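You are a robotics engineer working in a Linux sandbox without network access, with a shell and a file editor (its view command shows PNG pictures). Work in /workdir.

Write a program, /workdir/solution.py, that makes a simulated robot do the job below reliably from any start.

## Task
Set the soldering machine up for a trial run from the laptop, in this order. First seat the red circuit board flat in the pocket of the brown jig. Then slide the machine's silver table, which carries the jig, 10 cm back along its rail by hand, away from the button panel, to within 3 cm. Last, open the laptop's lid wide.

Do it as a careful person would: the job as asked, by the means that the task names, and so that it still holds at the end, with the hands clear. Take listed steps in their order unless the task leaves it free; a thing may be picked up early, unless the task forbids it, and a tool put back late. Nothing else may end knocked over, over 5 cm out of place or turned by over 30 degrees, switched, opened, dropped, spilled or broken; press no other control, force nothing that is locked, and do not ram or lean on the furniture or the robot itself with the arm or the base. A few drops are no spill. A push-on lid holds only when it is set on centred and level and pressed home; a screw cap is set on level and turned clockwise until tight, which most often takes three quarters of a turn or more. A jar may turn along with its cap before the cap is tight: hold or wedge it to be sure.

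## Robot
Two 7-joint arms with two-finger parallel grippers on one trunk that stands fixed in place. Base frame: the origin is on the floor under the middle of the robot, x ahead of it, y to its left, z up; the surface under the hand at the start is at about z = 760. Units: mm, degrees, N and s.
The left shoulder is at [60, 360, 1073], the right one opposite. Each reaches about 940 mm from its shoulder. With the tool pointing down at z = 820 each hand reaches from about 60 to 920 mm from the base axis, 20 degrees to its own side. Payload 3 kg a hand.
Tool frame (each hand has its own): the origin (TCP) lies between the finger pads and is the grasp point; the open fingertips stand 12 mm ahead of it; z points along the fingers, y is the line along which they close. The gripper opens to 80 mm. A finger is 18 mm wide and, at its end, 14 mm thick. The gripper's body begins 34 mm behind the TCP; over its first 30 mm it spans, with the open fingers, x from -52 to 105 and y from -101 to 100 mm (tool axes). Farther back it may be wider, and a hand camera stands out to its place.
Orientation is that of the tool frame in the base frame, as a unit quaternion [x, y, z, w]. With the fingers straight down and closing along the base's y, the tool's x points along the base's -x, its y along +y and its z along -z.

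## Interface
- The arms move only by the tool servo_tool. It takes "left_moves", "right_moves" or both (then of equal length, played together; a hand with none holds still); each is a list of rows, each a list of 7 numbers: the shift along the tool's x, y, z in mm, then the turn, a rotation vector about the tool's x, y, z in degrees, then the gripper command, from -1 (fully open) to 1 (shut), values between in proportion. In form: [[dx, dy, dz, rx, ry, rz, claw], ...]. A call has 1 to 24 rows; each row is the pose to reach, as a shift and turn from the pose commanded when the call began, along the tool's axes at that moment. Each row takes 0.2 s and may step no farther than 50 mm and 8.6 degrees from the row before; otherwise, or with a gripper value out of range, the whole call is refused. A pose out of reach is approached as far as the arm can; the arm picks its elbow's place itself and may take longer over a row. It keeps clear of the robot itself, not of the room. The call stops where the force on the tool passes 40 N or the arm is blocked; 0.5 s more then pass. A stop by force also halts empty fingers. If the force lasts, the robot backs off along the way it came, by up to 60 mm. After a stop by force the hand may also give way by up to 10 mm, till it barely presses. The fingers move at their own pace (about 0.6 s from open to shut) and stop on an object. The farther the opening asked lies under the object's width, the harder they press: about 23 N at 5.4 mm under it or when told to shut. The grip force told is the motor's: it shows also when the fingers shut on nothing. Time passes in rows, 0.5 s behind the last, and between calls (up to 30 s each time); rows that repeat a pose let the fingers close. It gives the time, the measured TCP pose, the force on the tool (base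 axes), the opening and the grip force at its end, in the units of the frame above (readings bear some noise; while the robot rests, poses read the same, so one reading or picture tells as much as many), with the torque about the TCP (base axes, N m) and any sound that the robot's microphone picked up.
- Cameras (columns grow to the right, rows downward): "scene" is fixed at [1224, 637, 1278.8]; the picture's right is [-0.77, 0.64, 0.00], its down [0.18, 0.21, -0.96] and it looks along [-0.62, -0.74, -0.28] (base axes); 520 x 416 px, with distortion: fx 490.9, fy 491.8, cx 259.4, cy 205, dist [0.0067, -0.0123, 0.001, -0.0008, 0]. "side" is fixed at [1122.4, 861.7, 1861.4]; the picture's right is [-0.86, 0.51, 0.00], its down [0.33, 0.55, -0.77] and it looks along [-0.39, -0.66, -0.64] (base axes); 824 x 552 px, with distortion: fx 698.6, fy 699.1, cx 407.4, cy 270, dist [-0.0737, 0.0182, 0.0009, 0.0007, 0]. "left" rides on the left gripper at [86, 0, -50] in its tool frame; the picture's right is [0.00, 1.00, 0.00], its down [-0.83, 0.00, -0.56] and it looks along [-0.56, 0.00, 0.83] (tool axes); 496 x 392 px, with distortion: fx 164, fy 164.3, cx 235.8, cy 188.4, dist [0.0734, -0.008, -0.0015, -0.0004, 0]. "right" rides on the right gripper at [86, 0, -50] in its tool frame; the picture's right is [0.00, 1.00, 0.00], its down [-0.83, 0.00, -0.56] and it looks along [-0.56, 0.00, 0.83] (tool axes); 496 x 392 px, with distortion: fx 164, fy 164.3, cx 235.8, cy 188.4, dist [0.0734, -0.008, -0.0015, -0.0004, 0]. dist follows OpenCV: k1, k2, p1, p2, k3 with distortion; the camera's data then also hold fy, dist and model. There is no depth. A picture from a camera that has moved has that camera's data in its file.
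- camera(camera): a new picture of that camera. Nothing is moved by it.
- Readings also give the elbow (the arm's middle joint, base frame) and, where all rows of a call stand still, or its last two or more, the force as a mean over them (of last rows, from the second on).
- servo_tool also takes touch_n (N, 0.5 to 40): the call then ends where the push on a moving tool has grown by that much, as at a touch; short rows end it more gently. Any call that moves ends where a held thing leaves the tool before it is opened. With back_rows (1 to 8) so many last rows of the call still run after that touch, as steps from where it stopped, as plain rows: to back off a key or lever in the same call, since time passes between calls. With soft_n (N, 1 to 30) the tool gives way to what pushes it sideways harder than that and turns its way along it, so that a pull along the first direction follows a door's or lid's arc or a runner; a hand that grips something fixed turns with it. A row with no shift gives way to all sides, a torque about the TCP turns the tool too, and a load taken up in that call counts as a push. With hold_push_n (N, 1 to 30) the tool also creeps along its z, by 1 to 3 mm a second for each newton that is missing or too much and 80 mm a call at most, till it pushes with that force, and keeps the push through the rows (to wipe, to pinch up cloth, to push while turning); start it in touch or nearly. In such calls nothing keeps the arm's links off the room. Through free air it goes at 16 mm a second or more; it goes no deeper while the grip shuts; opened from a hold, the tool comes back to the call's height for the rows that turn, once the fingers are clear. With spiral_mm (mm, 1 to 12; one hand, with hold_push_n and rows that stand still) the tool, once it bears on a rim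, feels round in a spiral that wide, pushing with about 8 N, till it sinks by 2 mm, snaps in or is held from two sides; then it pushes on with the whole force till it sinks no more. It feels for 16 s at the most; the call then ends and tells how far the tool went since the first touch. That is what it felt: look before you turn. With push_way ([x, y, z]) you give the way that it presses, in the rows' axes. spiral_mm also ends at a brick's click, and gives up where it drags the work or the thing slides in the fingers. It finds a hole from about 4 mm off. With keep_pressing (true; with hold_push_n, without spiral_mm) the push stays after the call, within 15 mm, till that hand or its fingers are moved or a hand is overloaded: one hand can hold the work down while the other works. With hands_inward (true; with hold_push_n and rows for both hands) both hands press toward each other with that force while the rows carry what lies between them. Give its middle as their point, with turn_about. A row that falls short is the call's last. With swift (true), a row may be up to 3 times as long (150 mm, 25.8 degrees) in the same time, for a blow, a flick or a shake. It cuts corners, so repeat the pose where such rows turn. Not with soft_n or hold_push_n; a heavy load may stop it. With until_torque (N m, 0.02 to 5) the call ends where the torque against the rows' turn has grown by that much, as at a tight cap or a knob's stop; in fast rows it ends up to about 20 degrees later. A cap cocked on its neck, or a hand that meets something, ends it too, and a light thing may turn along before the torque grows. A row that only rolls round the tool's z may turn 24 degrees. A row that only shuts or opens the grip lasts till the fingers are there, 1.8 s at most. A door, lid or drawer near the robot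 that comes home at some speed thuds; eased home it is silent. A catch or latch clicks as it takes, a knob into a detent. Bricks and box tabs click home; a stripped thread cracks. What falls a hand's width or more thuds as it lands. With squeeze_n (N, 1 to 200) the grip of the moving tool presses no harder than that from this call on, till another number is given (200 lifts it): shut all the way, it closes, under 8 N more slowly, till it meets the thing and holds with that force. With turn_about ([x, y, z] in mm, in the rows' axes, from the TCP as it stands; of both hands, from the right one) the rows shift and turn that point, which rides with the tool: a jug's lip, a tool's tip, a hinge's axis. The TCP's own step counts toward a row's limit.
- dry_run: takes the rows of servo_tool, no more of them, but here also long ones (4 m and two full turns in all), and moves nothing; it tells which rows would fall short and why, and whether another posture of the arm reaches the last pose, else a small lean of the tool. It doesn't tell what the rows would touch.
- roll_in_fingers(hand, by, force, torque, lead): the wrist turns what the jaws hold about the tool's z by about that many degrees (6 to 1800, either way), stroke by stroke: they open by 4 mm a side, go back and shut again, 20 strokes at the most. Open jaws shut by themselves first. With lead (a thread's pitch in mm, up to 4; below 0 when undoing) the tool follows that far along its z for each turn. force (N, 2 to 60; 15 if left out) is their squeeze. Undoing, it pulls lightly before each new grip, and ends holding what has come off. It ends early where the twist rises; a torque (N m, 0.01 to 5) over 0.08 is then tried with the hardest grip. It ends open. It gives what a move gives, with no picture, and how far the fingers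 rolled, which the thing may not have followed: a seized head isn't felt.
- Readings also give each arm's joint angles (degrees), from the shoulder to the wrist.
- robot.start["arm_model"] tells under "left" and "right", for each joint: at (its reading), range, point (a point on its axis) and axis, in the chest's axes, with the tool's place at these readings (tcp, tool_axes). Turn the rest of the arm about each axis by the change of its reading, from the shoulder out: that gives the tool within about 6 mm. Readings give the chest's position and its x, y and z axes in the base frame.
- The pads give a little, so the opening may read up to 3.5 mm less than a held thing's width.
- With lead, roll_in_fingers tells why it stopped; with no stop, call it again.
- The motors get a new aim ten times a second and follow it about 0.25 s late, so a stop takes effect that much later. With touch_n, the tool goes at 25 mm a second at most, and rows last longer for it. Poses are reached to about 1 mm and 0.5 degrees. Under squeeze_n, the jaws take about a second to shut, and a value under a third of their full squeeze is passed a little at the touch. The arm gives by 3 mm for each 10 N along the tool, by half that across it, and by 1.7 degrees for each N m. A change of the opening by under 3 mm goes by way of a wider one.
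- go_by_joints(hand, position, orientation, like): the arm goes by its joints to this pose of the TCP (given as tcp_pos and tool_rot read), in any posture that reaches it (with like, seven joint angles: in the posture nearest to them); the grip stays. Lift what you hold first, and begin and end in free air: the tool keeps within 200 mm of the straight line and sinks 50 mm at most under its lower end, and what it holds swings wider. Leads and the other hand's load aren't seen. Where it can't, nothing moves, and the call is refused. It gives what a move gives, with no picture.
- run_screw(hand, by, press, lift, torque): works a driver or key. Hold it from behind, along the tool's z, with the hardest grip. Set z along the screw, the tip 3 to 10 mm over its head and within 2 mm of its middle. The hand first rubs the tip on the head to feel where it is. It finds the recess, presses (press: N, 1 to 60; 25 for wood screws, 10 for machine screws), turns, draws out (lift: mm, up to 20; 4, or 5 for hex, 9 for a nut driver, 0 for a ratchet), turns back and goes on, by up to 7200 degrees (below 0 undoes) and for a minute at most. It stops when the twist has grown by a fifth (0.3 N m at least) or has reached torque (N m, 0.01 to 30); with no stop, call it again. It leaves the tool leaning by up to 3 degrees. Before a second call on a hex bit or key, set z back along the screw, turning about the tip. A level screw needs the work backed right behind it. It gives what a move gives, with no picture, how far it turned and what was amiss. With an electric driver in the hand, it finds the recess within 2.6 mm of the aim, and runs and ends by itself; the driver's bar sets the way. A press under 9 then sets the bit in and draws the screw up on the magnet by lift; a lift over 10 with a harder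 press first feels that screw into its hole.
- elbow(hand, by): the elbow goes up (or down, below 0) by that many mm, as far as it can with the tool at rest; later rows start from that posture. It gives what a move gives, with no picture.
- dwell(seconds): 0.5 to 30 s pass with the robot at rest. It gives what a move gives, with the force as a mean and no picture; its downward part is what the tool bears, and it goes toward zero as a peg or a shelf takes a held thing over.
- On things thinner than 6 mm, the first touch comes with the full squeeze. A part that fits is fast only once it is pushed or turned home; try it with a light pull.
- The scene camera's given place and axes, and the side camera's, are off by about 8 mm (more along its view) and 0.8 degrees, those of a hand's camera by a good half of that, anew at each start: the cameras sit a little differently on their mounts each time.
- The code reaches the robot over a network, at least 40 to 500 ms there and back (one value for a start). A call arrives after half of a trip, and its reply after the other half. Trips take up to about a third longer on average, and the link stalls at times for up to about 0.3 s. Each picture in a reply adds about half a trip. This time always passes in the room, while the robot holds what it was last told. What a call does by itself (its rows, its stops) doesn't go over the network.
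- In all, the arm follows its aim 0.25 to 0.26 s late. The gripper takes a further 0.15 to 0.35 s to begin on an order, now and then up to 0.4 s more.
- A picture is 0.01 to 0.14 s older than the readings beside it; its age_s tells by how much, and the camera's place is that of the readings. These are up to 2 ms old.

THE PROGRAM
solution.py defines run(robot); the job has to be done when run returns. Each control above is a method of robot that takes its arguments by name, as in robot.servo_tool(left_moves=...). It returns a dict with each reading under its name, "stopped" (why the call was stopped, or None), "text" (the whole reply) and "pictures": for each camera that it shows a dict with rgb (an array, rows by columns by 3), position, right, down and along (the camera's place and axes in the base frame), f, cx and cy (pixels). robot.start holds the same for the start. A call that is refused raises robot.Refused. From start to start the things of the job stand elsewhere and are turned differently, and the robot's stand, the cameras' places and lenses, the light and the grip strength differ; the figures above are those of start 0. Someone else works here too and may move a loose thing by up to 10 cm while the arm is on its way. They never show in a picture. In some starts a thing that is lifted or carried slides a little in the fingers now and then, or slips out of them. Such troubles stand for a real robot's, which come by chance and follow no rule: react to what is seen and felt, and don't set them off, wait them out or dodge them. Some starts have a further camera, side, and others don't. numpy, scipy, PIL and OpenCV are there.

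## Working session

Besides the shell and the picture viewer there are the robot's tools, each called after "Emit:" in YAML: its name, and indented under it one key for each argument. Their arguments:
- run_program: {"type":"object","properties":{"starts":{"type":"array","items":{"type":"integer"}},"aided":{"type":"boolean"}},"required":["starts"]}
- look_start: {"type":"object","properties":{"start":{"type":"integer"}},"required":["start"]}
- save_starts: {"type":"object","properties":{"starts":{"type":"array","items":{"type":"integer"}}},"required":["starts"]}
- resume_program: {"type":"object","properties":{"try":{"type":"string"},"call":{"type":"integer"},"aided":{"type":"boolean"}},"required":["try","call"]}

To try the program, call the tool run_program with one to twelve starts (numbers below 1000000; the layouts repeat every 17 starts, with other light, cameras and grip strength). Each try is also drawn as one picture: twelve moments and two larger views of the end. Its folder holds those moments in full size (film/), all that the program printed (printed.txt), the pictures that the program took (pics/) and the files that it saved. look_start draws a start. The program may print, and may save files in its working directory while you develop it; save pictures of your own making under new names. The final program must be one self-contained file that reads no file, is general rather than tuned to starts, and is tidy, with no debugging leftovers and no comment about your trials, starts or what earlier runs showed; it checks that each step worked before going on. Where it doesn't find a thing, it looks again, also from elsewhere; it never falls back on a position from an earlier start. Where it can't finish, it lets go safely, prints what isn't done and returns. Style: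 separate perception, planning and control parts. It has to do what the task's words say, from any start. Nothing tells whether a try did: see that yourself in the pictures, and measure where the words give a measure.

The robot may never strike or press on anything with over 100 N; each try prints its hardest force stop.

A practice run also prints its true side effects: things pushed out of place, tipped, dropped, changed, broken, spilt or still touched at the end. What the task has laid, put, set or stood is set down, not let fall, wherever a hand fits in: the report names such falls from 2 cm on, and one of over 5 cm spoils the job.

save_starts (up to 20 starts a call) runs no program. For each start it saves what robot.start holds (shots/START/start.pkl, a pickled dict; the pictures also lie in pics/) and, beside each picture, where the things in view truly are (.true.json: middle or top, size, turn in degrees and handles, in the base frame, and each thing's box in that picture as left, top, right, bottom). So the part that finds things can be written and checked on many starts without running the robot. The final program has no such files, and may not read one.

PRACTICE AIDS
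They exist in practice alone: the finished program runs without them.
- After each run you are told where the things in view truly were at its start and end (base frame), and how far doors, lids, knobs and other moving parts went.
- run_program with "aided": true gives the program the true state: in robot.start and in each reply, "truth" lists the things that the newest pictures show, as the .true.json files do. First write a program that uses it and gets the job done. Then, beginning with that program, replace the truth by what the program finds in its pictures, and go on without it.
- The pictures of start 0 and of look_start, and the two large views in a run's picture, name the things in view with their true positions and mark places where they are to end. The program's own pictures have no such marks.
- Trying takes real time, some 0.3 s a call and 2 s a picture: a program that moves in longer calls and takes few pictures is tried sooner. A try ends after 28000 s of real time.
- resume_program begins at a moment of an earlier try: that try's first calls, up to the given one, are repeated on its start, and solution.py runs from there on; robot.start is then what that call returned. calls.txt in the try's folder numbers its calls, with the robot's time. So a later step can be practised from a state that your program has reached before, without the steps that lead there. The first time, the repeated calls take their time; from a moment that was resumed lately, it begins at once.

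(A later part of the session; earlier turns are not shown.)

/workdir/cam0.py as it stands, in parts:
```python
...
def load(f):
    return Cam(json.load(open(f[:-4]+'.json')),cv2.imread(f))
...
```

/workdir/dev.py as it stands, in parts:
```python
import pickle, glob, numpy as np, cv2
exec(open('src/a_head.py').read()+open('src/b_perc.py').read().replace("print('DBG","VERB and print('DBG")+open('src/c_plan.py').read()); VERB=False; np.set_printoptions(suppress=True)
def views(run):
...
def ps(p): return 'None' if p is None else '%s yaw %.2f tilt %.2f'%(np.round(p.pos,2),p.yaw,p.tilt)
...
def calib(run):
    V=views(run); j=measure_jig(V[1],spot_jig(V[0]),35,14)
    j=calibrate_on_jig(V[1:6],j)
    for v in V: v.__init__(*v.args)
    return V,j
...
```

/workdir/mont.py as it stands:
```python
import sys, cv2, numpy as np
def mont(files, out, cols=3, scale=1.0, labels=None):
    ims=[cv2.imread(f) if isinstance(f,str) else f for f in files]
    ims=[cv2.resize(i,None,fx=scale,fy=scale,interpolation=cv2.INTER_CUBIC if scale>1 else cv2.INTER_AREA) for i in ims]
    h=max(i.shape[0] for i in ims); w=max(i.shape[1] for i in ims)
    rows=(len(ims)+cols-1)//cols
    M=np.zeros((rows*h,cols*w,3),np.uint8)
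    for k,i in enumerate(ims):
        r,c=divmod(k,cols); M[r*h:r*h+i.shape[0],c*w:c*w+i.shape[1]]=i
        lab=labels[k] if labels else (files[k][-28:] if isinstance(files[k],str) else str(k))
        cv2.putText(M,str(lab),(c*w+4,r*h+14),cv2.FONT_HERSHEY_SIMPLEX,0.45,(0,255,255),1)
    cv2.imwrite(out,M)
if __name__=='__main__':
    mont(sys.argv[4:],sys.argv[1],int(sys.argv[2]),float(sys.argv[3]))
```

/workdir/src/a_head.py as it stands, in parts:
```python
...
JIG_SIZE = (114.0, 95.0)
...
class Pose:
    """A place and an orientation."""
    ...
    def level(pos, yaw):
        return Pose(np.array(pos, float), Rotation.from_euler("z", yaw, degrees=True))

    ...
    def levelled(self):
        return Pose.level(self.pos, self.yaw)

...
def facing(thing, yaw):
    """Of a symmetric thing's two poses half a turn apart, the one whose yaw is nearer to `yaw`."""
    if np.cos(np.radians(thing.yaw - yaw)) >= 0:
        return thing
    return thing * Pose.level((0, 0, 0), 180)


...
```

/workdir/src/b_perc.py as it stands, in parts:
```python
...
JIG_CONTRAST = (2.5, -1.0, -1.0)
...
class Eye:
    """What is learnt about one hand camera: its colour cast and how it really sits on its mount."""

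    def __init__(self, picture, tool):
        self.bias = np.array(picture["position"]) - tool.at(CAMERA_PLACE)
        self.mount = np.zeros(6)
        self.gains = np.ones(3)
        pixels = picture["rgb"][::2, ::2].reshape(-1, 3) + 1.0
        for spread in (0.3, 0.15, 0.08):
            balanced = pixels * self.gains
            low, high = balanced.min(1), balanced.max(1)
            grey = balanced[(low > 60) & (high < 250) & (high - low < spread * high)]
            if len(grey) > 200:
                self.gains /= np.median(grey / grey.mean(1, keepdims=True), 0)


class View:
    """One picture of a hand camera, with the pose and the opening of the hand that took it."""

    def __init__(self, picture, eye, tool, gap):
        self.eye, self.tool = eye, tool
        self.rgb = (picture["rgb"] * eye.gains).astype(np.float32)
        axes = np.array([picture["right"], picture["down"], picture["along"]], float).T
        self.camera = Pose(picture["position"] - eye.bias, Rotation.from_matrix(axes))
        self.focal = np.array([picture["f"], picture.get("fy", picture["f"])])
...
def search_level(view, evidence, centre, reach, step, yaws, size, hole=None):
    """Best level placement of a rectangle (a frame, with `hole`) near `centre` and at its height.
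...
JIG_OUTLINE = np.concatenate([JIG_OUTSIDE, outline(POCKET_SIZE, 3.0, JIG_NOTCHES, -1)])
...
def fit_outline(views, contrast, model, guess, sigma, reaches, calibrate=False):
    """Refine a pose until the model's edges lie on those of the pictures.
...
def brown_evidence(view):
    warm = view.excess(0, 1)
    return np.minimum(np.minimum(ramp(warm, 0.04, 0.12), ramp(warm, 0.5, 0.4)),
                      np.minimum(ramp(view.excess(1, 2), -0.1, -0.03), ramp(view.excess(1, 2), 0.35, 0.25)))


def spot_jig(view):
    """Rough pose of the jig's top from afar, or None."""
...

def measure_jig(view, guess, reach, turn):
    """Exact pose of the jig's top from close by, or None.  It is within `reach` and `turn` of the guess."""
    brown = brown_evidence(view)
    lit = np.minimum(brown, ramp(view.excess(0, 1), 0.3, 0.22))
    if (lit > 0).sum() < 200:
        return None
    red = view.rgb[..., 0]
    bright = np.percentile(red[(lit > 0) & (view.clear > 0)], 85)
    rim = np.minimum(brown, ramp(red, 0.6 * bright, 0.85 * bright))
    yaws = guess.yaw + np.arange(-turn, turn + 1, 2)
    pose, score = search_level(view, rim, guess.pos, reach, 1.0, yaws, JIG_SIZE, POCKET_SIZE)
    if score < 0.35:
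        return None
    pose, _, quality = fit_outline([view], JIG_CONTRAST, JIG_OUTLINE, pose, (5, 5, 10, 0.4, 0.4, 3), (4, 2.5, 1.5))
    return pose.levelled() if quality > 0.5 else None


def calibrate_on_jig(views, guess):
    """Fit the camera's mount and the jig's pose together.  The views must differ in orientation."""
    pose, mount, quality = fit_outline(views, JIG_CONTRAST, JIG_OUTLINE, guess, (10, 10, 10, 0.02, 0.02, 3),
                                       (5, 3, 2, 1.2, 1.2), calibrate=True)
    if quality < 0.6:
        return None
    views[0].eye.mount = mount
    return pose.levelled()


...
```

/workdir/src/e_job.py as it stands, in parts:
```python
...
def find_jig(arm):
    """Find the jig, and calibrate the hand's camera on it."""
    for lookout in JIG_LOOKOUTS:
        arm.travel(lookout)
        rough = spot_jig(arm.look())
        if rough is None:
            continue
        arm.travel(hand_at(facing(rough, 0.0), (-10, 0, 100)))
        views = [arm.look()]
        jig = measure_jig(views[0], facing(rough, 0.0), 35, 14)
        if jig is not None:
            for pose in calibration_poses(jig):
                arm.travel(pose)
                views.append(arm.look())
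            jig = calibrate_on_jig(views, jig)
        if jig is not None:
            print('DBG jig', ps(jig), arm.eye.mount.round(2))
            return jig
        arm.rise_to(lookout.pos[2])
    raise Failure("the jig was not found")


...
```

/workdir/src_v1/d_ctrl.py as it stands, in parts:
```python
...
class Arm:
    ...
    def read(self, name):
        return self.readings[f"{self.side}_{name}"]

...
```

Emit:
run_program:
  starts: [100,101,102,103,104,105]
  aided: true

```text
start 100: the program ran to its end; ended at 51 s after 38 calls; force stops 0; side effects: none; picture: runs/011_start100/film.png
truly, at the start (base frame, mm): circuit board middle [240.0, 25.0, 766.0], turned 89.0 degrees; jig pocket top [780.0, 270.0, 960.0], turned -90.0 degrees; sliding table middle [853.0, 250.0, 929.0], slid to -0.0 (shut 0.0, open 380.0); laptop lid middle [802.0, -265.0, 791.0], turned to -0.0 degrees (shut 0.0, open 135.0); board jig middle [780.0, 270.0, 956.0], turned -90.0 degrees; blue in button middle [694.0, 237.0, 844.0], slid to -0.0 (shut 0.0, open 3.0); green cycle button middle [694.0, 212.0, 844.0], slid to -0.0 (shut 0.0, open 3.0); white out button middle [694.0, 237.0, 812.0], slid to -0.0 (shut 0.0, open 3.0); yellow reset button middle [694.0, 211.0, 812.0], slid to -0.0 (shut 0.0, open 3.0); circuit board middle [435.0, 242.0, 769.0], turned -91.0 degrees; pen middle [550.0, 370.0, 765.0], turned -8.0 degrees; soldering station switch middle [689.0, 613.0, 964.0], turned to -12.0 degrees (shut -12.0, open 12.0)
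truly, at the end (base frame, mm): circuit board middle [240.0, 25.0, 766.0], turned 89.0 degrees; jig pocket top [780.0, 270.0, 960.0], turned -90.0 degrees; sliding table middle [853.0, 250.0, 929.0], slid to -0.0 (shut 0.0, open 380.0); laptop lid middle [802.0, -265.0, 791.0], turned to -0.0 degrees (shut 0.0, open 135.0); board jig middle [780.0, 270.0, 956.0], turned -90.0 degrees; blue in button middle [694.0, 237.0, 844.0], slid to -0.0 (shut 0.0, open 3.0); green cycle button middle [694.0, 212.0, 844.0], slid to -0.0 (shut 0.0, open 3.0); soldering iron middle [874.0, 479.0, 905.0], turned -90.0 degrees; splash guard middle [1093.0, 414.0, 1013.0], turned to -0.0 degrees (shut 0.0, open 105.0); white out button middle [694.0, 237.0, 812.0], slid to -0.0 (shut 0.0, open 3.0); tester lid middle [361.0, -460.0, 843.0], turned to -0.0 degrees (shut 0.0, open 105.0); yellow reset button middle [694.0, 211.0, 812.0], slid to -0.0 (shut 0.0, open 3.0)
truly, parts that move: sliding table slides from 0 (shut) to 380 (open) mm: -0 at the start, -0 to -0 on the way, -0 at the end; laptop lid turns from 0 (shut) to 135 (open) degrees: -0 at the start, -0 to -0 on the way, -0 at the end; blue in button slides from 0 (shut) to 3 (open) mm: -0 at the start, -0 to -0 on the way, -0 at the end; green cycle button slides from 0 (shut) to 3 (open) mm: -0 at the start, -0 to -0 on the way, -0 at the end; white out button slides from 0 (shut) to 3 (open) mm: -0 at the start, -0 to -0 on the way, -0 at the end; yellow reset button slides from 0 (shut) to 3 (open) mm: -0 at the start, -0 to -0 on the way, -0 at the end; soldering station switch turns from -12 (shut) to 12 (open) degrees: -12 at the start, -12 to -12 on the way, -12 at the end; tester lid turns from 0 (shut) to 105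 (open) degrees: -0 at the start, -0 to -0 on the way, -0 at the end

start 101: the program ran to its end; ended at 26 s after 19 calls; force stops 0; side effects: none; picture: runs/011_start101/film.png
truly, at the start (base frame, mm): circuit board middle [293.0, -72.0, 766.0], turned -137.0 degrees; jig pocket top [780.0, 220.0, 960.0], turned -90.0 degrees; sliding table middle [853.0, 200.0, 929.0], slid to -0.0 (shut 0.0, open 380.0); laptop lid middle [802.0, -315.0, 791.0], turned to -0.0 degrees (shut 0.0, open 135.0); board jig middle [780.0, 220.0, 956.0], turned -90.0 degrees; green cycle button middle [694.0, 162.0, 844.0], slid to -0.0 (shut 0.0, open 3.0); blue in button middle [694.0, 187.0, 844.0], slid to -0.0 (shut 0.0, open 3.0); circuit board middle [535.0, 143.0, 769.0], turned -91.0 degrees; yellow reset button middle [694.0, 161.0, 812.0], slid to -0.0 (shut 0.0, open 3.0); white out button middle [694.0, 187.0, 812.0], slid to -0.0 (shut 0.0, open 3.0); rubber stamp middle [515.0, -350.0, 794.0], turned -85.0 degrees; blue board tray middle [535.0, 51.0, 766.0], turned -90.0 degrees; red emergency stop middle [681.0, -52.0, 822.0], slid to 0.0 (shut 0.0, open 6.0); job card middle [530.0, -210.0, 761.0], turned -93.0 degrees; pen middle [550.0, 320.0, 765.0], turned -8.0 degrees
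truly, at the end (base frame, mm): circuit board middle [293.0, -72.0, 766.0], turned -137.0 degrees; jig pocket top [780.0, 220.0, 960.0], turned -90.0 degrees; sliding table middle [853.0, 200.0, 929.0], slid to -0.0 (shut 0.0, open 380.0); laptop lid middle [802.0, -315.0, 791.0], turned to -0.0 degrees (shut 0.0, open 135.0); tester lid middle [361.0, -510.0, 843.0], turned to -0.0 degrees (shut 0.0, open 105.0); red emergency stop middle [681.0, -52.0, 822.0], slid to 0.0 (shut 0.0, open 6.0); board jig middle [780.0, 220.0, 956.0], turned -90.0 degrees
truly, parts that move: sliding table slides from 0 (shut) to 380 (open) mm: -0 at the start, -0 to -0 on the way, -0 at the end; laptop lid turns from 0 (shut) to 135 (open) degrees: -0 at the start, -0 to -0 on the way, -0 at the end; green cycle button slides from 0 (shut) to 3 (open) mm: -0 at the start, -0 to -0 on the way, -0 at the end; blue in button slides from 0 (shut) to 3 (open) mm: -0 at the start, -0 to -0 on the way, -0 at the end; yellow reset button slides from 0 (shut) to 3 (open) mm: -0 at the start, -0 to -0 on the way, -0 at the end; white out button slides from 0 (shut) to 3 (open) mm: -0 at the start, -0 to -0 on the way, -0 at the end; red emergency stop slides from 0 (shut) to 6 (open) mm: 0 at the start, 0 to 0 on the way, 0 at the end; tester lid turns from 0 (shut) to 105 (open) degrees: -0 at the start, -0 to -0 on the way, -0 at the end

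start 102: the program ran to its end; ended at 417 s after 347 calls; force stops 0; side effects: board was dropped, not set down; picture: runs/011_start102/film.png
truly, at the start (base frame, mm): circuit board middle [265.0, 26.0, 766.0], turned 71.0 degrees; jig pocket top [780.0, 270.0, 960.0], turned -90.0 degrees; sliding table middle [854.0, 250.0, 929.0], slid to -0.0 (shut 0.0, open 380.0); laptop lid middle [802.0, -265.0, 791.0], turned to -0.0 degrees (shut 0.0, open 135.0); board jig middle [780.0, 270.0, 956.0], turned -90.0 degrees; green cycle button middle [695.0, 212.0, 844.0], slid to -0.0 (shut 0.0, open 3.0); blue in button middle [695.0, 237.0, 844.0], slid to -0.0 (shut 0.0, open 3.0); rubber stamp middle [515.0, -300.0, 794.0], turned -85.0 degrees; job card middle [530.0, -160.0, 761.0], turned -93.0 degrees; red emergency stop middle [681.0, -2.0, 822.0], slid to 0.0 (shut 0.0, open 6.0); yellow reset button middle [695.0, 211.0, 812.0], slid to -0.0 (shut 0.0, open 3.0); white out button middle [695.0, 237.0, 812.0], slid to -0.0 (shut 0.0, open 3.0); circuit board middle [535.0, 214.0, 769.0], turned -91.0 degrees; table power switch middle [695.0, 27.0, 816.0], turned to 12.0 degrees (shut -12.0, open 12.0)
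truly, at the end (base frame, mm): circuit board middle [609.0, 244.0, 773.0], turned 136.0 degrees; jig pocket top [780.0, 270.0, 960.0], turned -90.0 degrees; sliding table middle [854.0, 250.0, 929.0], slid to 0.0 (shut 0.0, open 380.0); laptop lid middle [802.0, -265.0, 791.0], turned to -0.0 degrees (shut 0.0, open 135.0); blue in button middle [695.0, 237.0, 844.0], slid to -0.0 (shut 0.0, open 3.0); green cycle button middle [695.0, 212.0, 844.0], slid to -0.0 (shut 0.0, open 3.0); white out button middle [695.0, 237.0, 812.0], slid to -0.0 (shut 0.0, open 3.0); yellow reset button middle [695.0, 211.0, 812.0], slid to -0.0 (shut 0.0, open 3.0); circuit board middle [533.0, 220.0, 769.0], turned -85.0 degrees; board jig middle [780.0, 270.0, 956.0], turned -90.0 degrees; blue board tray middle [535.0, 122.0, 766.0], turned -90.0 degrees; pen middle [550.0, 370.0, 765.0], turned -8.0 degrees; table power switch middle [695.0, 27.0, 816.0], turned to 12.0 degrees (shut -12.0, open 12.0); red emergency stop middle [681.0, -2.0, 822.0], slid to 0.0 (shut 0.0, open 6.0); circuit board middle [540.0, 490.0, 769.0], turned -90.0 degrees; usb lead middle [730.0, -76.0, 768.0]
truly, parts that move: sliding table slides from 0 (shut) to 380 (open) mm: -0 at the start, -0 to -0 on the way, 0 at the end; laptop lid turns from 0 (shut) to 135 (open) degrees: -0 at the start, -0 to -0 on the way, -0 at the end; green cycle button slides from 0 (shut) to 3 (open) mm: -0 at the start, -0 to -0 on the way, -0 at the end; blue in button slides from 0 (shut) to 3 (open) mm: -0 at the start, -0 to -0 on the way, -0 at the end; red emergency stop slides from 0 (shut) to 6 (open) mm: 0 at the start, 0 to 0 on the way, 0 at the end; yellow reset button slides from 0 (shut) to 3 (open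) mm: -0 at the start, -0 to -0 on the way, -0 at the end; white out button slides from 0 (shut) to 3 (open) mm: -0 at the start, -0 to -0 on the way, -0 at the end; table power switch turns from -12 (shut) to 12 (open) degrees: 12 at the start, 12 to 12 on the way, 12 at the end

start 103: the program ran to its end; ended at 819 s after 619 calls; force stops 0; side effects: board was dropped, not set down; picture: runs/011_start103/film.png
truly, at the start (base frame, mm): circuit board middle [371.0, 11.0, 766.0], turned -168.0 degrees; jig pocket top [780.0, 170.0, 960.0], turned -90.0 degrees; sliding table middle [853.0, 150.0, 929.0], slid to -0.0 (shut 0.0, open 380.0); laptop lid middle [802.0, -365.0, 791.0], turned to -0.0 degrees (shut 0.0, open 135.0); board jig middle [780.0, 170.0, 956.0], turned -90.0 degrees; blue in button middle [695.0, 137.0, 844.0], slid to -0.0 (shut 0.0, open 3.0); green cycle button middle [695.0, 112.0, 844.0], slid to -0.0 (shut 0.0, open 3.0); circuit board middle [484.0, 142.0, 769.0], turned -91.0 degrees; table power switch middle [695.0, -73.0, 816.0], turned to 12.0 degrees (shut -12.0, open 12.0); red emergency stop middle [681.0, -102.0, 822.0], slid to 0.0 (shut 0.0, open 6.0); pen middle [550.0, 270.0, 765.0], turned -8.0 degrees; blue board tray middle [484.0, 50.0, 766.0], turned -90.0 degrees; soldering station switch middle [689.0, 513.0, 964.0], turned to -12.0 degrees (shut -12.0, open 12.0)
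truly, at the end (base frame, mm): circuit board middle [782.0, 167.0, 966.0], turned -89.0 degrees; jig pocket top [782.0, 168.0, 960.0], turned -89.0 degrees; sliding table middle [854.0, 150.0, 929.0], slid to 0.0 (shut 0.0, open 380.0); laptop lid middle [802.0, -365.0, 791.0], turned to -0.0 degrees (shut 0.0, open 135.0); board jig middle [782.0, 168.0, 956.0], turned -89.0 degrees; blue in button middle [695.0, 137.0, 844.0], slid to -0.0 (shut 0.0, open 3.0); green cycle button middle [695.0, 112.0, 844.0], slid to -0.0 (shut 0.0, open 3.0); white out button middle [695.0, 137.0, 812.0], slid to -0.0 (shut 0.0, open 3.0); soldering iron middle [874.0, 379.0, 905.0], turned -90.0 degrees; yellow reset button middle [695.0, 111.0, 812.0], slid to -0.0 (shut 0.0, open 3.0); splash guard middle [1093.0, 314.0, 1013.0], turned to -0.0 degrees (shut 0.0, open 105.0); left brass roller brush middle [1084.0, 347.0, 993.0], turned to 0.0 degrees (shut 0.0, open 360.0); dross tray middle [1084.0, 328.0, 962.0], turned -90.0 degrees; table power switch middle [695.0, -73.0, 816.0], turned to 12.0 degrees (shut -12.0, open 12.0); red emergency stop middle [681.0, -102.0, 822.0], slid to 0.0 (shut 0.0, open 6.0); pen middle [550.0, 270.0, 765.0], turned -8.0 degrees
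truly, parts that move: sliding table slides from 0 (shut) to 380 (open) mm: -0 at the start, -0 to -0 on the way, 0 at the end; laptop lid turns from 0 (shut) to 135 (open) degrees: -0 at the start, -0 to -0 on the way, -0 at the end; blue in button slides from 0 (shut) to 3 (open) mm: -0 at the start, -0 to -0 on the way, -0 at the end; green cycle button slides from 0 (shut) to 3 (open) mm: -0 at the start, -0 to -0 on the way, -0 at the end; table power switch turns from -12 (shut) to 12 (open) degrees: 12 at the start, 12 to 12 on the way, 12 at the end; red emergency stop slides from 0 (shut) to 6 (open) mm: 0 at the start, 0 to 0 on the way, 0 at the end; soldering station switch turns from -12 (shut) to 12 (open) degrees: -12 at the start, -12 to -12 on the way, -12 at the end; tester lid turns from 0 (shut) to 105 (open) degrees: -0 at the start, -0 to -0 on the way, -0 at the end

start 104: the program ran to its end; ended at 665 s after 480 calls; force stops 0; side effects: none; picture: runs/011_start104/film.png
truly, at the start (base frame, mm): circuit board middle [294.0, 24.0, 766.0], turned 165.0 degrees; jig pocket top [780.0, 170.0, 960.0], turned -90.0 degrees; sliding table middle [853.0, 150.0, 929.0], slid to -0.0 (shut 0.0, open 380.0); laptop lid middle [802.0, -365.0, 791.0], turned to -0.0 degrees (shut 0.0, open 135.0); board jig middle [780.0, 170.0, 956.0], turned -90.0 degrees; blue in button middle [694.0, 137.0, 844.0], slid to -0.0 (shut 0.0, open 3.0); green cycle button middle [694.0, 112.0, 844.0], slid to -0.0 (shut 0.0, open 3.0); white out button middle [694.0, 137.0, 812.0], slid to -0.0 (shut 0.0, open 3.0); yellow reset button middle [694.0, 111.0, 812.0], slid to -0.0 (shut 0.0, open 3.0)
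truly, at the end (base frame, mm): circuit board middle [495.0, 200.0, 765.0], turned -76.0 degrees; jig pocket top [780.0, 170.0, 960.0], turned -90.0 degrees; sliding table middle [853.0, 150.0, 929.0], slid to -0.0 (shut 0.0, open 380.0); laptop lid middle [802.0, -365.0, 791.0], turned to -0.0 degrees (shut 0.0, open 135.0); pen middle [550.0, 270.0, 765.0], turned -8.0 degrees; circuit board middle [534.0, 92.0, 769.0], turned -91.0 degrees; circuit board middle [540.0, 369.0, 769.0], turned -90.0 degrees; blue in button middle [694.0, 137.0, 844.0], slid to -0.0 (shut 0.0, open 3.0); white out button middle [694.0, 137.0, 812.0], slid to -0.0 (shut 0.0, open 3.0); green cycle button middle [694.0, 112.0, 844.0], slid to -0.0 (shut 0.0, open 3.0); yellow reset button middle [694.0, 111.0, 812.0], slid to -0.0 (shut 0.0, open 3.0); blue board tray middle [535.0, 0.0, 766.0], turned -90.0 degrees; circuit board middle [540.0, 461.0, 769.0], turned -92.0 degrees; black board tray middle [540.0, 461.0, 766.0], turned -90.0 degrees; board jig middle [780.0, 170.0, 956.0], turned -90.0 degrees; red emergency stop middle [681.0, -102.0, 822.0], slid to 0.0 (shut 0.0, open 6.0)
truly, parts that move: sliding table slides from 0 (shut) to 380 (open) mm: -0 at the start, -0 to -0 on the way, -0 at the end; laptop lid turns from 0 (shut) to 135 (open) degrees: -0 at the start, -0 to -0 on the way, -0 at the end; blue in button slides from 0 (shut) to 3 (open) mm: -0 at the start, -0 to -0 on the way, -0 at the end; green cycle button slides from 0 (shut) to 3 (open) mm: -0 at the start, -0 to -0 on the way, -0 at the end; white out button slides from 0 (shut) to 3 (open) mm: -0 at the start, -0 to -0 on the way, -0 at the end; yellow reset button slides from 0 (shut) to 3 (open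) mm: -0 at the start, -0 to -0 on the way, -0 at the end; tester lid turns from 0 (shut) to 105 (open) degrees: -0 at the start, -0 to -0 on the way, -0 at the end; soldering station switch turns from -12 (shut) to 12 (open) degrees: -12 at the start, -12 to -12 on the way, -12 at the end

start 105: the program ran to its end; ended at 449 s after 319 calls; force stops 0; side effects: board was dropped, not set down; picture: runs/011_start105/film.png
truly, at the start (base frame, mm): circuit board middle [385.0, 29.0, 766.0], turned -140.0 degrees; jig pocket top [780.0, 320.0, 960.0], turned -90.0 degrees; sliding table middle [854.0, 300.0, 929.0], slid to -0.0 (shut 0.0, open 380.0); laptop lid middle [802.0, -215.0, 791.0], turned to -0.0 degrees (shut 0.0, open 135.0); board jig middle [780.0, 320.0, 956.0], turned -90.0 degrees; green cycle button middle [695.0, 262.0, 844.0], slid to -0.0 (shut 0.0, open 3.0); blue in button middle [695.0, 287.0, 844.0], slid to -0.0 (shut 0.0, open 3.0); yellow reset button middle [695.0, 261.0, 812.0], slid to -0.0 (shut 0.0, open 3.0); white out button middle [695.0, 287.0, 812.0], slid to -0.0 (shut 0.0, open 3.0); blue board tray middle [535.0, 249.0, 766.0], turned -90.0 degrees; circuit board middle [535.0, 341.0, 769.0], turned -91.0 degrees; table power switch middle [695.0, 77.0, 816.0], turned to 12.0 degrees (shut -12.0, open 12.0); red emergency stop middle [681.0, 48.0, 822.0], slid to 0.0 (shut 0.0, open 6.0); rubber stamp middle [515.0, -250.0, 794.0], turned -85.0 degrees; pen middle [550.0, 420.0, 765.0], turned -8.0 degrees
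truly, at the end (base frame, mm): circuit board middle [649.0, 227.0, 765.0], turned -163.0 degrees; jig pocket top [780.0, 320.0, 960.0], turned -90.0 degrees; sliding table middle [854.0, 300.0, 929.0], slid to -0.0 (shut 0.0, open 380.0); laptop lid middle [802.0, -215.0, 791.0], turned to -0.0 degrees (shut 0.0, open 135.0); yellow reset button middle [695.0, 261.0, 812.0], slid to -0.0 (shut 0.0, open 3.0); white out button middle [695.0, 287.0, 812.0], slid to -0.0 (shut 0.0, open 3.0); blue board tray middle [535.0, 249.0, 766.0], turned -90.0 degrees; table power switch middle [695.0, 77.0, 816.0], turned to 12.0 degrees (shut -12.0, open 12.0); board jig middle [780.0, 320.0, 956.0], turned -90.0 degrees; circuit board middle [535.0, 341.0, 769.0], turned -91.0 degrees; red emergency stop middle [681.0, 48.0, 822.0], slid to 0.0 (shut 0.0, open 6.0); pen middle [550.0, 420.0, 765.0], turned -8.0 degrees; usb lead middle [730.0, -26.0, 768.0]; usb plug middle [850.0, -48.0, 772.0], turned 160.0 degrees; job card middle [530.0, -110.0, 761.0], turned -93.0 degrees; soldering iron middle [874.0, 529.0, 905.0], turned -90.0 degrees
truly, parts that move: sliding table slides from 0 (shut) to 380 (open) mm: -0 at the start, -0 to -0 on the way, -0 at the end; laptop lid turns from 0 (shut) to 135 (open) degrees: -0 at the start, -0 to -0 on the way, -0 at the end; green cycle button slides from 0 (shut) to 3 (open) mm: -0 at the start, -0 to -0 on the way, -0 at the end; blue in button slides from 0 (shut) to 3 (open) mm: -0 at the start, -0 to -0 on the way, -0 at the end; yellow reset button slides from 0 (shut) to 3 (open) mm: -0 at the start, -0 to -0 on the way, -0 at the end; white out button slides from 0 (shut) to 3 (open) mm: -0 at the start, -0 to -0 on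 the way, -0 at the end; table power switch turns from -12 (shut) to 12 (open) degrees: 12 at the start, 12 to 12 on the way, 12 at the end; red emergency stop slides from 0 (shut) to 6 (open) mm: 0 at the start, 0 to 0 on the way, 0 at the end
```

```bash
cd /workdir && for s in 100 101; do echo == $s; cat runs/011_start$s/log.txt | cut -c1-170 | head -12; done; for s in 102 103 104 105; do echo == $s; grep -E "DROP|Not done|lost 0|lost [1-6]" runs/011_start$s/log.txt | cut -c1-150; done
```

```text
== 100
Not done: seat the board, slide the table back, open the laptop (the jig was not found).
== 101
Not done: seat the board, slide the table back, open the laptop (the jig was not found).
== 102
DBG DROP [481. 188. 950.] ([496.0, 183.0, 779.0], 98.0, 2)
DBG DROP [ 745.  259. 1012.] ([521.0, 151.0, 775.0], 101.0, 10)
DBG lost 0.1 [ 603.9  216.8 1009.6]
DBG lost 0.0 [520.9 148.4 814.6]
DBG DROP [ 683.  225. 1012.] ([505.0, 104.0, 775.0], -48.0, 9)
DBG DROP [ 657.  196. 1012.] ([609.0, 244.0, 773.0], 136.0, 171)
Not done: seat the board, slide the table back, open the laptop (the board would not go into the pocket).
== 103
DBG DROP [ 666.  169. 1012.] ([650.0, 198.0, 766.0], -88.0, 0)
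DBG DROP [ 694.  184. 1013.] ([622.0, 188.0, 766.0], -88.0, 0)
DBG DROP [ 748.  174. 1012.] ([765.0, 172.0, 973.0], -90.0, 8)
Not done: slide the table back, open the laptop (stress end).
== 104
DBG DROP [501. 126. 956.] ([495.0, 200.0, 765.0], -76.0, 178)
Not done: seat the board, slide the table back, open the laptop (the board would not go into the pocket).
== 105
DBG lost 0.0 [385.7  29.8 806.5]
DBG DROP [488. 175. 921.] ([527.0, 174.0, 772.0], -110.0, 4)
DBG DROP [ 589.  210. 1014.] ([649.0, 227.0, 765.0], -163.0, 178)
Not done: seat the board, slide the table back, open the laptop (the board would not go into the pocket).
```

```bash
cd /workdir && cat > d6.py <<'E'
from dev import *
from mont import mont
ims=[]
for run in ('runs/011_start100','runs/011_start101'):
    V=views(run); print([v.k for v in V],V[0].eye.gains)
    v=V[0]; b=brown_evidence(v)
    centre = np.array([*(v.tool.pos[:2] + (150, 0)), 962.4])
    print(*[ (ps(x) if isinstance(x,Pose) else x) for x in search_level(v,b,centre,330,4.0,range(-90,90,6),(126,99))])
    r=spot_jig(v)
    ims+=[np.clip(v.rgb[...,::-1],0,255).astype(np.uint8),cv2.cvtColor(np.uint8(b*127+128),cv2.COLOR_GRAY2BGR)]
    v=V[1]; ims+=[np.clip(v.rgb[...,::-1],0,255).astype(np.uint8),cv2.cvtColor(np.uint8(brown_evidence(v)*127+128),cv2.COLOR_GRAY2BGR)]
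    if r: print(ps(measure_jig(v,r,35,14)))
mont(ims,'v/a.png',4,0.65)
E
python3 d6.py
```

```text
[3, 5, 7, 9, 11, 13, 16, 18, 20, 22, 24, 26, 28, 31, 33] [1.01237944 0.98277681 1.01612224]
[777.4 268.4 962.4] yaw 0.00 tilt 0.00 0.8063359260559082
[790.75 269.68 962.64] yaw -0.24 tilt 0.00
[3, 5, 8, 10, 13, 15] [1.11102461 0.89402038 1.01709378]
[769.6 224.4 962.4] yaw -6.00 tilt 0.00 0.7733258008956909
None
```

View /workdir/v/a.png

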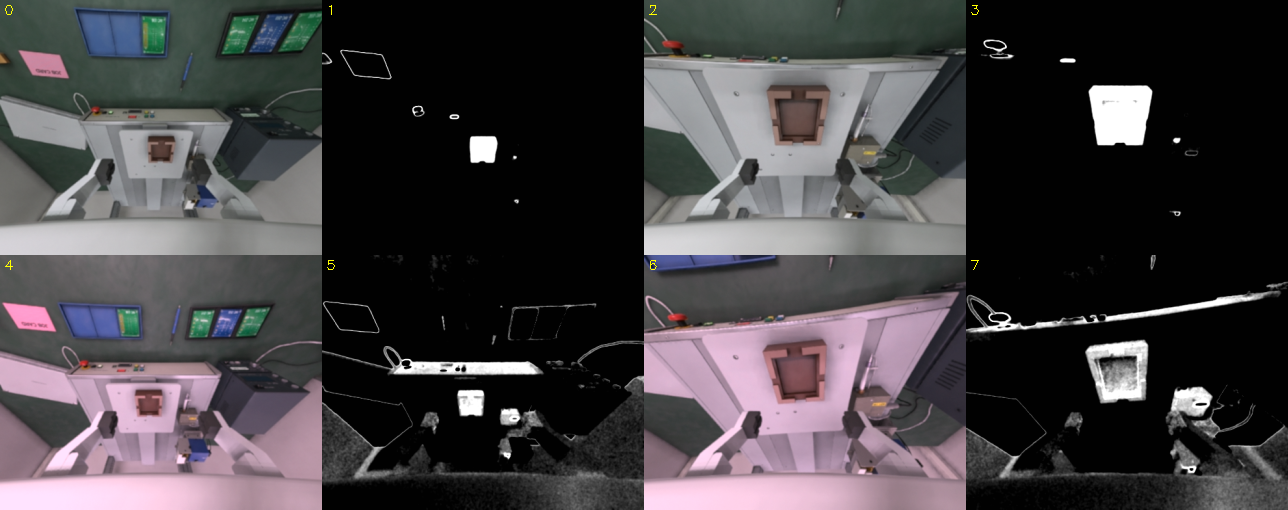

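```bash
cd /workdir && cat > d7.py <<'E'
from dev import *
def g(px):
    px=px.reshape(-1,3)+1.0; px=px[px.max(1)<250]
    if len(px)<20: return np.zeros(3)
    return 1/np.median(px/px.mean(1,keepdims=True),0)
seen=set()
for run in sorted(glob.glob('runs/0[01][0189]_start*'),reverse=True):
    s=run.split('start')[1]
    if s in seen or not glob.glob(run+'/log.pkl') or run<'runs/008': continue
    seen.add(s)
    V=views(run); st=pickle.load(open(run+'/log.pkl','rb'))[0][2]
    r0=st['pictures']['left']['rgb']; r1=V[1].args[0]['rgb']
    b=r1.reshape(-1,3); m=b.min(1); ok=b.max(1)<250; bright=b[ok&(m>=np.percentile(m[ok],70))]
    b=r0.reshape(-1,3); m=b.min(1); ok=b.max(1)<250; bright0=b[ok&(m>=np.percentile(m[ok],88))]
    f=lambda x:(x/x[1])[[0,2]].round(2)
    print(s,'old',f(V[0].eye.gains),'band',f(g(r0[-30:])),'bright0',f(g(bright0)),'table',f(g(bright)),r1.shape[:2],int(np.median(bright)))
E
python3 d7.py
```

```text
105 old [0.99 1.08] band [0.99 1.08] bright0 [1.   1.05] table [1.   1.05] (392, 496) 190
104 old [1.03 1.04] band [1.02 1.05] bright0 [1.03 1.01] table [1.04 1.01] (392, 496) 148
103 old [0.97 1.05] band [0.97 1.05] bright0 [0.97 1.05] table [0.99 1.02] (392, 496) 169
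102 old [1.07 1.  ] band [1.06 1.01] bright0 [1.08 0.98] table [1.08 0.97] (392, 496) 199
101 old [1.24 1.14] band [1.02 1.03] bright0 [1.02 1.  ] table [1.03 0.99] (392, 496) 198
100 old [1.03 1.03] band [1.03 1.03] bright0 [1.03 1.02] table [1.04 1.02] (392, 496) 172
9 old [1.02 1.01] band [1.02 1.01] bright0 [1.03 1.  ] table [1.04 0.99] (392, 496) 173
8 old [1.   1.05] band [0.99 1.05] bright0 [0.99 1.04] table [1.01 1.03] (392, 496) 168
23 old [0.99 1.09] band [0.99 1.1 ] bright0 [1.   1.07] table [1.   1.06] (392, 496) 164
21 old [0.99 1.07] band [0.99 1.08] bright0 [0.99 1.07] table [0.99 1.03] (392, 496) 198
20 old [1.03 1.02] band [1.04 1.04] bright0 [1.04 1.  ] table [1.04 0.98] (392, 496) 174
2 old [1.01 1.05] band [1.01 1.06] bright0 [1.01 1.05] table [1.02 1.01] (392, 496) 156
16 old [0.95 1.09] band [0.96 1.1 ] bright0 [0.96 1.07] table [0.97 1.05] (392, 496) 197
15 old [1.01 1.12] band [1.   1.13] bright0 [1.01 1.1 ] table [1.02 1.08] (392, 496) 216
14 old [0.99 1.06] band [0.99 1.08] bright0 [1.   1.03] table [1.   1.03] (392, 496) 159
13 old [1.05 1.03] band [1.04 1.03] bright0 [1.06 1.02] table [1.06 1.  ] (392, 496) 182
11 old [1.04 0.99] band [1.03 1.  ] bright0 [1.05 0.97] table [1.05 0.97] (392, 496) 153
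10 old [0.98 1.08] band [0.98 1.09] bright0 [0.99 1.05] table [0.99 1.05] (392, 496) 157
7 old [1.04 1.01] band [1.04 1.01] bright0 [1.04 1.01] table [1.06 0.98] (392, 496) 195
6 old [1.01 1.06] band [1.   1.06] bright0 [1.   1.05] table [1.02 1.04] (392, 496) 188
5 old [0.97 1.05] band [0.97 1.06] bright0 [0.98 1.03] table [0.99 1.02] (392, 496) 157
4 old [0.96 1.12] band [0.96 1.12] bright0 [0.97 1.09] table [0.97 1.09] (392, 496) 195
3 old [0.98 1.08] band [0.98 1.08] bright0 [0.99 1.05] table [0.99 1.04] (392, 496) 166
1 old [1.   1.06] band [1.   1.08] bright0 [1.01 1.04] table [1.01 1.02] (392, 496) 177
0 old [0.94 1.11] band [0.94 1.13] bright0 [0.95 1.1 ] table [0.96 1.09] (392, 496) 159
12 old [0.92 1.12] band [0.92 1.12] bright0 [0.92 1.11] table [0.93 1.09] (392, 496) 165
```

```bash
cd /workdir && python3 - <<'E'
p='src/b_perc.py'; s=open(p).read()
a=s.index("        self.gains = np.ones(3)\n"); b=s.index("class View")
s=s[:a]+'''        housing = picture["rgb"][-len(picture["rgb"]) // 14:].reshape(-1, 3) + 1.0
        self.gains = 1 / np.median(housing / housing.mean(1, keepdims=True), 0)


'''+s[b:]
s=s.replace('''"""What is learnt about one hand camera: its colour cast and how it really sits on its mount."""''','''"""What is learnt about one hand camera: how it really sits on its mount, and its colour cast.

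    The cast is read off the gripper's grey housing, which fills the bottom of each picture.
    """''')
a=s.index("def measure_jig"); b=s.index("def calibrate_on_jig")
s=s[:a]+'''def measure_jig(view, guess):
    """Pose of the empty jig's top from close by, or None."""
    found, _ = search_level(view, brown_evidence(view), guess.pos, 120, 2.0, guess.yaw + np.arange(-44, 45, 2), JIG_SIZE)
    fits = [fit_outline([view], JIG_CONTRAST, JIG_OUTLINE, found * Pose.level((x, y, 0), 0),
                        (5, 5, 6, 0.4, 0.4, 3), (5, 3, 1.5)) for x in (-7, 0, 7, 14) for y in (-5, 0, 5)]
    pose, _, quality = max(fits, key=lambda fit: fit[2])
    print('DBG   mjig', round(quality, 2))
    return pose.levelled() if quality > 0.65 else None


'''+s[b:]
s=s.replace('''    if quality < 0.6:
        return None
    views[0]''','''    print('DBG   calib', round(quality, 2))
    if quality < 0.6:
        return None
    views[0]''')
open(p,'w').write(s)
p='src/e_job.py'; s=open(p).read()
s=s.replace("measure_jig(views[0], facing(rough, 0.0), 35, 14)","measure_jig(views[0], facing(rough, 0.0))")
open(p,'w').write(s)
s=open('dev.py').read().replace("measure_jig(V[1],spot_jig(V[0]),35,14)","measure_jig(V[1],facing(spot_jig(V[0]),0))")
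s+='''
def allruns(first='runs/008'):
    seen=set()
    for run in sorted(glob.glob('runs/*_start*'),reverse=True):
        s=run.split('start')[1]
        if s in seen or not glob.glob(run+'/log.pkl') or run<first: continue
        seen.add(s); yield run
'''
open('dev.py','w').write(s)
E
cat > d8.py <<'E'
import dev
from dev import *
from multiprocessing import Pool
import io,contextlib
def one(run):
    dev.VERB=True; o=io.StringIO()
    with contextlib.redirect_stdout(o):
        V=views(run); r=spot_jig(V[0]); j=measure_jig(V[1],facing(r,0))
        c=calibrate_on_jig(V[1:6],j) if j and run[-3:]!='101' else None
    y=round(r.pos[1]/50-0.4)*50+20
    f=lambda p: p and (p.pos-(780,y,972)).round(1).tolist()+[round(p.yaw,1)]
    return run[14:],f(j),f(c),o.getvalue().split()[2::3]
with Pool(8) as P:
    for r in P.map(one,list(allruns())): print(*r)
E
nproc; OMP_NUM_THREADS=1 python3 d8.py
```

```text
2
105 [0.4, 0.3, -0.5, -0.2] [0.3, -0.2, 0.1, -0.0] ['0.88', '0.81']
104 [-2.6, -0.1, 1.6, -0.2] [0.2, -0.2, -1.2, -0.2] ['0.87', '0.85']
103 [5.6, 0.8, -6.3, 0.1] [0.4, -0.4, -1.1, 0.2] ['0.88', '0.8']
102 [3.3, 5.7, -1.1, 0.3] [0.0, 0.0, -0.7, 0.2] ['0.83', '0.84']
101 [5.1, 3.6, -7.2, -0.0] None ['0.9']
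100 [10.8, -0.3, -9.4, -0.2] None ['0.87', '0.39']
9 [4.2, 5.8, -3.6, 0.2] [0.4, 0.2, -0.3, -0.1] ['0.83', '0.82']
8 [2.1, 1.8, -11.2, -0.1] [0.2, -0.1, -1.3, -0.2] ['0.9', '0.82']
23 [3.3, 0.5, 4.5, -0.2] [0.4, -0.5, -0.1, 0.1] ['0.93', '0.84']
21 [0.1, 2.3, -7.6, 0.2] [0.3, -0.5, -1.3, 0.3] ['0.78', '0.82']
20 [2.7, -2.9, -1.6, -0.4] [-0.1, -0.5, -0.2, -0.3] ['0.85', '0.84']
2 [-1.7, -5.3, -5.5, 0.2] [0.5, 0.5, -1.7, 0.0] ['0.84', '0.82']
16 [-1.9, 1.3, -0.7, -0.1] [-0.1, 0.1, -0.5, 0.1] ['0.9', '0.86']
15 [2.6, -4.5, -4.4, 0.4] [0.7, -0.1, -1.5, 0.2] ['0.85', '0.81']
14 [-5.3, -2.8, 2.6, -0.6] [1.0, -0.5, -1.6, -0.3] ['0.86', '0.8']
13 [-5.9, -0.2, 7.7, 0.5] [0.2, 0.1, -0.5, 0.1] ['0.89', '0.83']
11 [2.9, -4.0, -3.2, -0.6] [-0.1, -0.0, -1.3, -0.4] ['0.84', '0.82']
10 [-0.0, -2.2, 2.5, -0.3] [0.4, -0.3, -0.1, -0.1] ['0.85', '0.78']
7 [1.7, 0.8, -4.7, -0.2] [-0.0, 0.3, -0.1, 0.2] ['0.91', '0.81']
6 [-3.3, 2.2, -6.7, -0.3] [0.2, -0.7, -0.8, 0.2] ['0.83', '0.85']
5 [0.2, -0.8, -0.8, -0.1] [0.3, 0.2, -1.2, 0.0] ['0.9', '0.83']
4 [0.4, 0.6, -2.8, -0.1] [0.4, -0.4, -0.9, -0.0] ['0.84', '0.82']
3 [-6.7, 2.7, 0.4, -0.2] [0.1, -0.4, -1.0, 0.3] ['0.87', '0.81']
1 [0.5, -3.1, -2.1, -0.1] [0.4, -0.1, 0.4, -0.1] ['0.81', '0.85']
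0 [0.5, 2.5, 1.6, 0.6] [0.8, -0.2, -0.8, -0.0] ['0.96', '0.86']
12 [0.7, -1.5, -8.8, 0.4] [-0.1, 0.1, -0.8, 0.3] ['0.91', '0.81']
```

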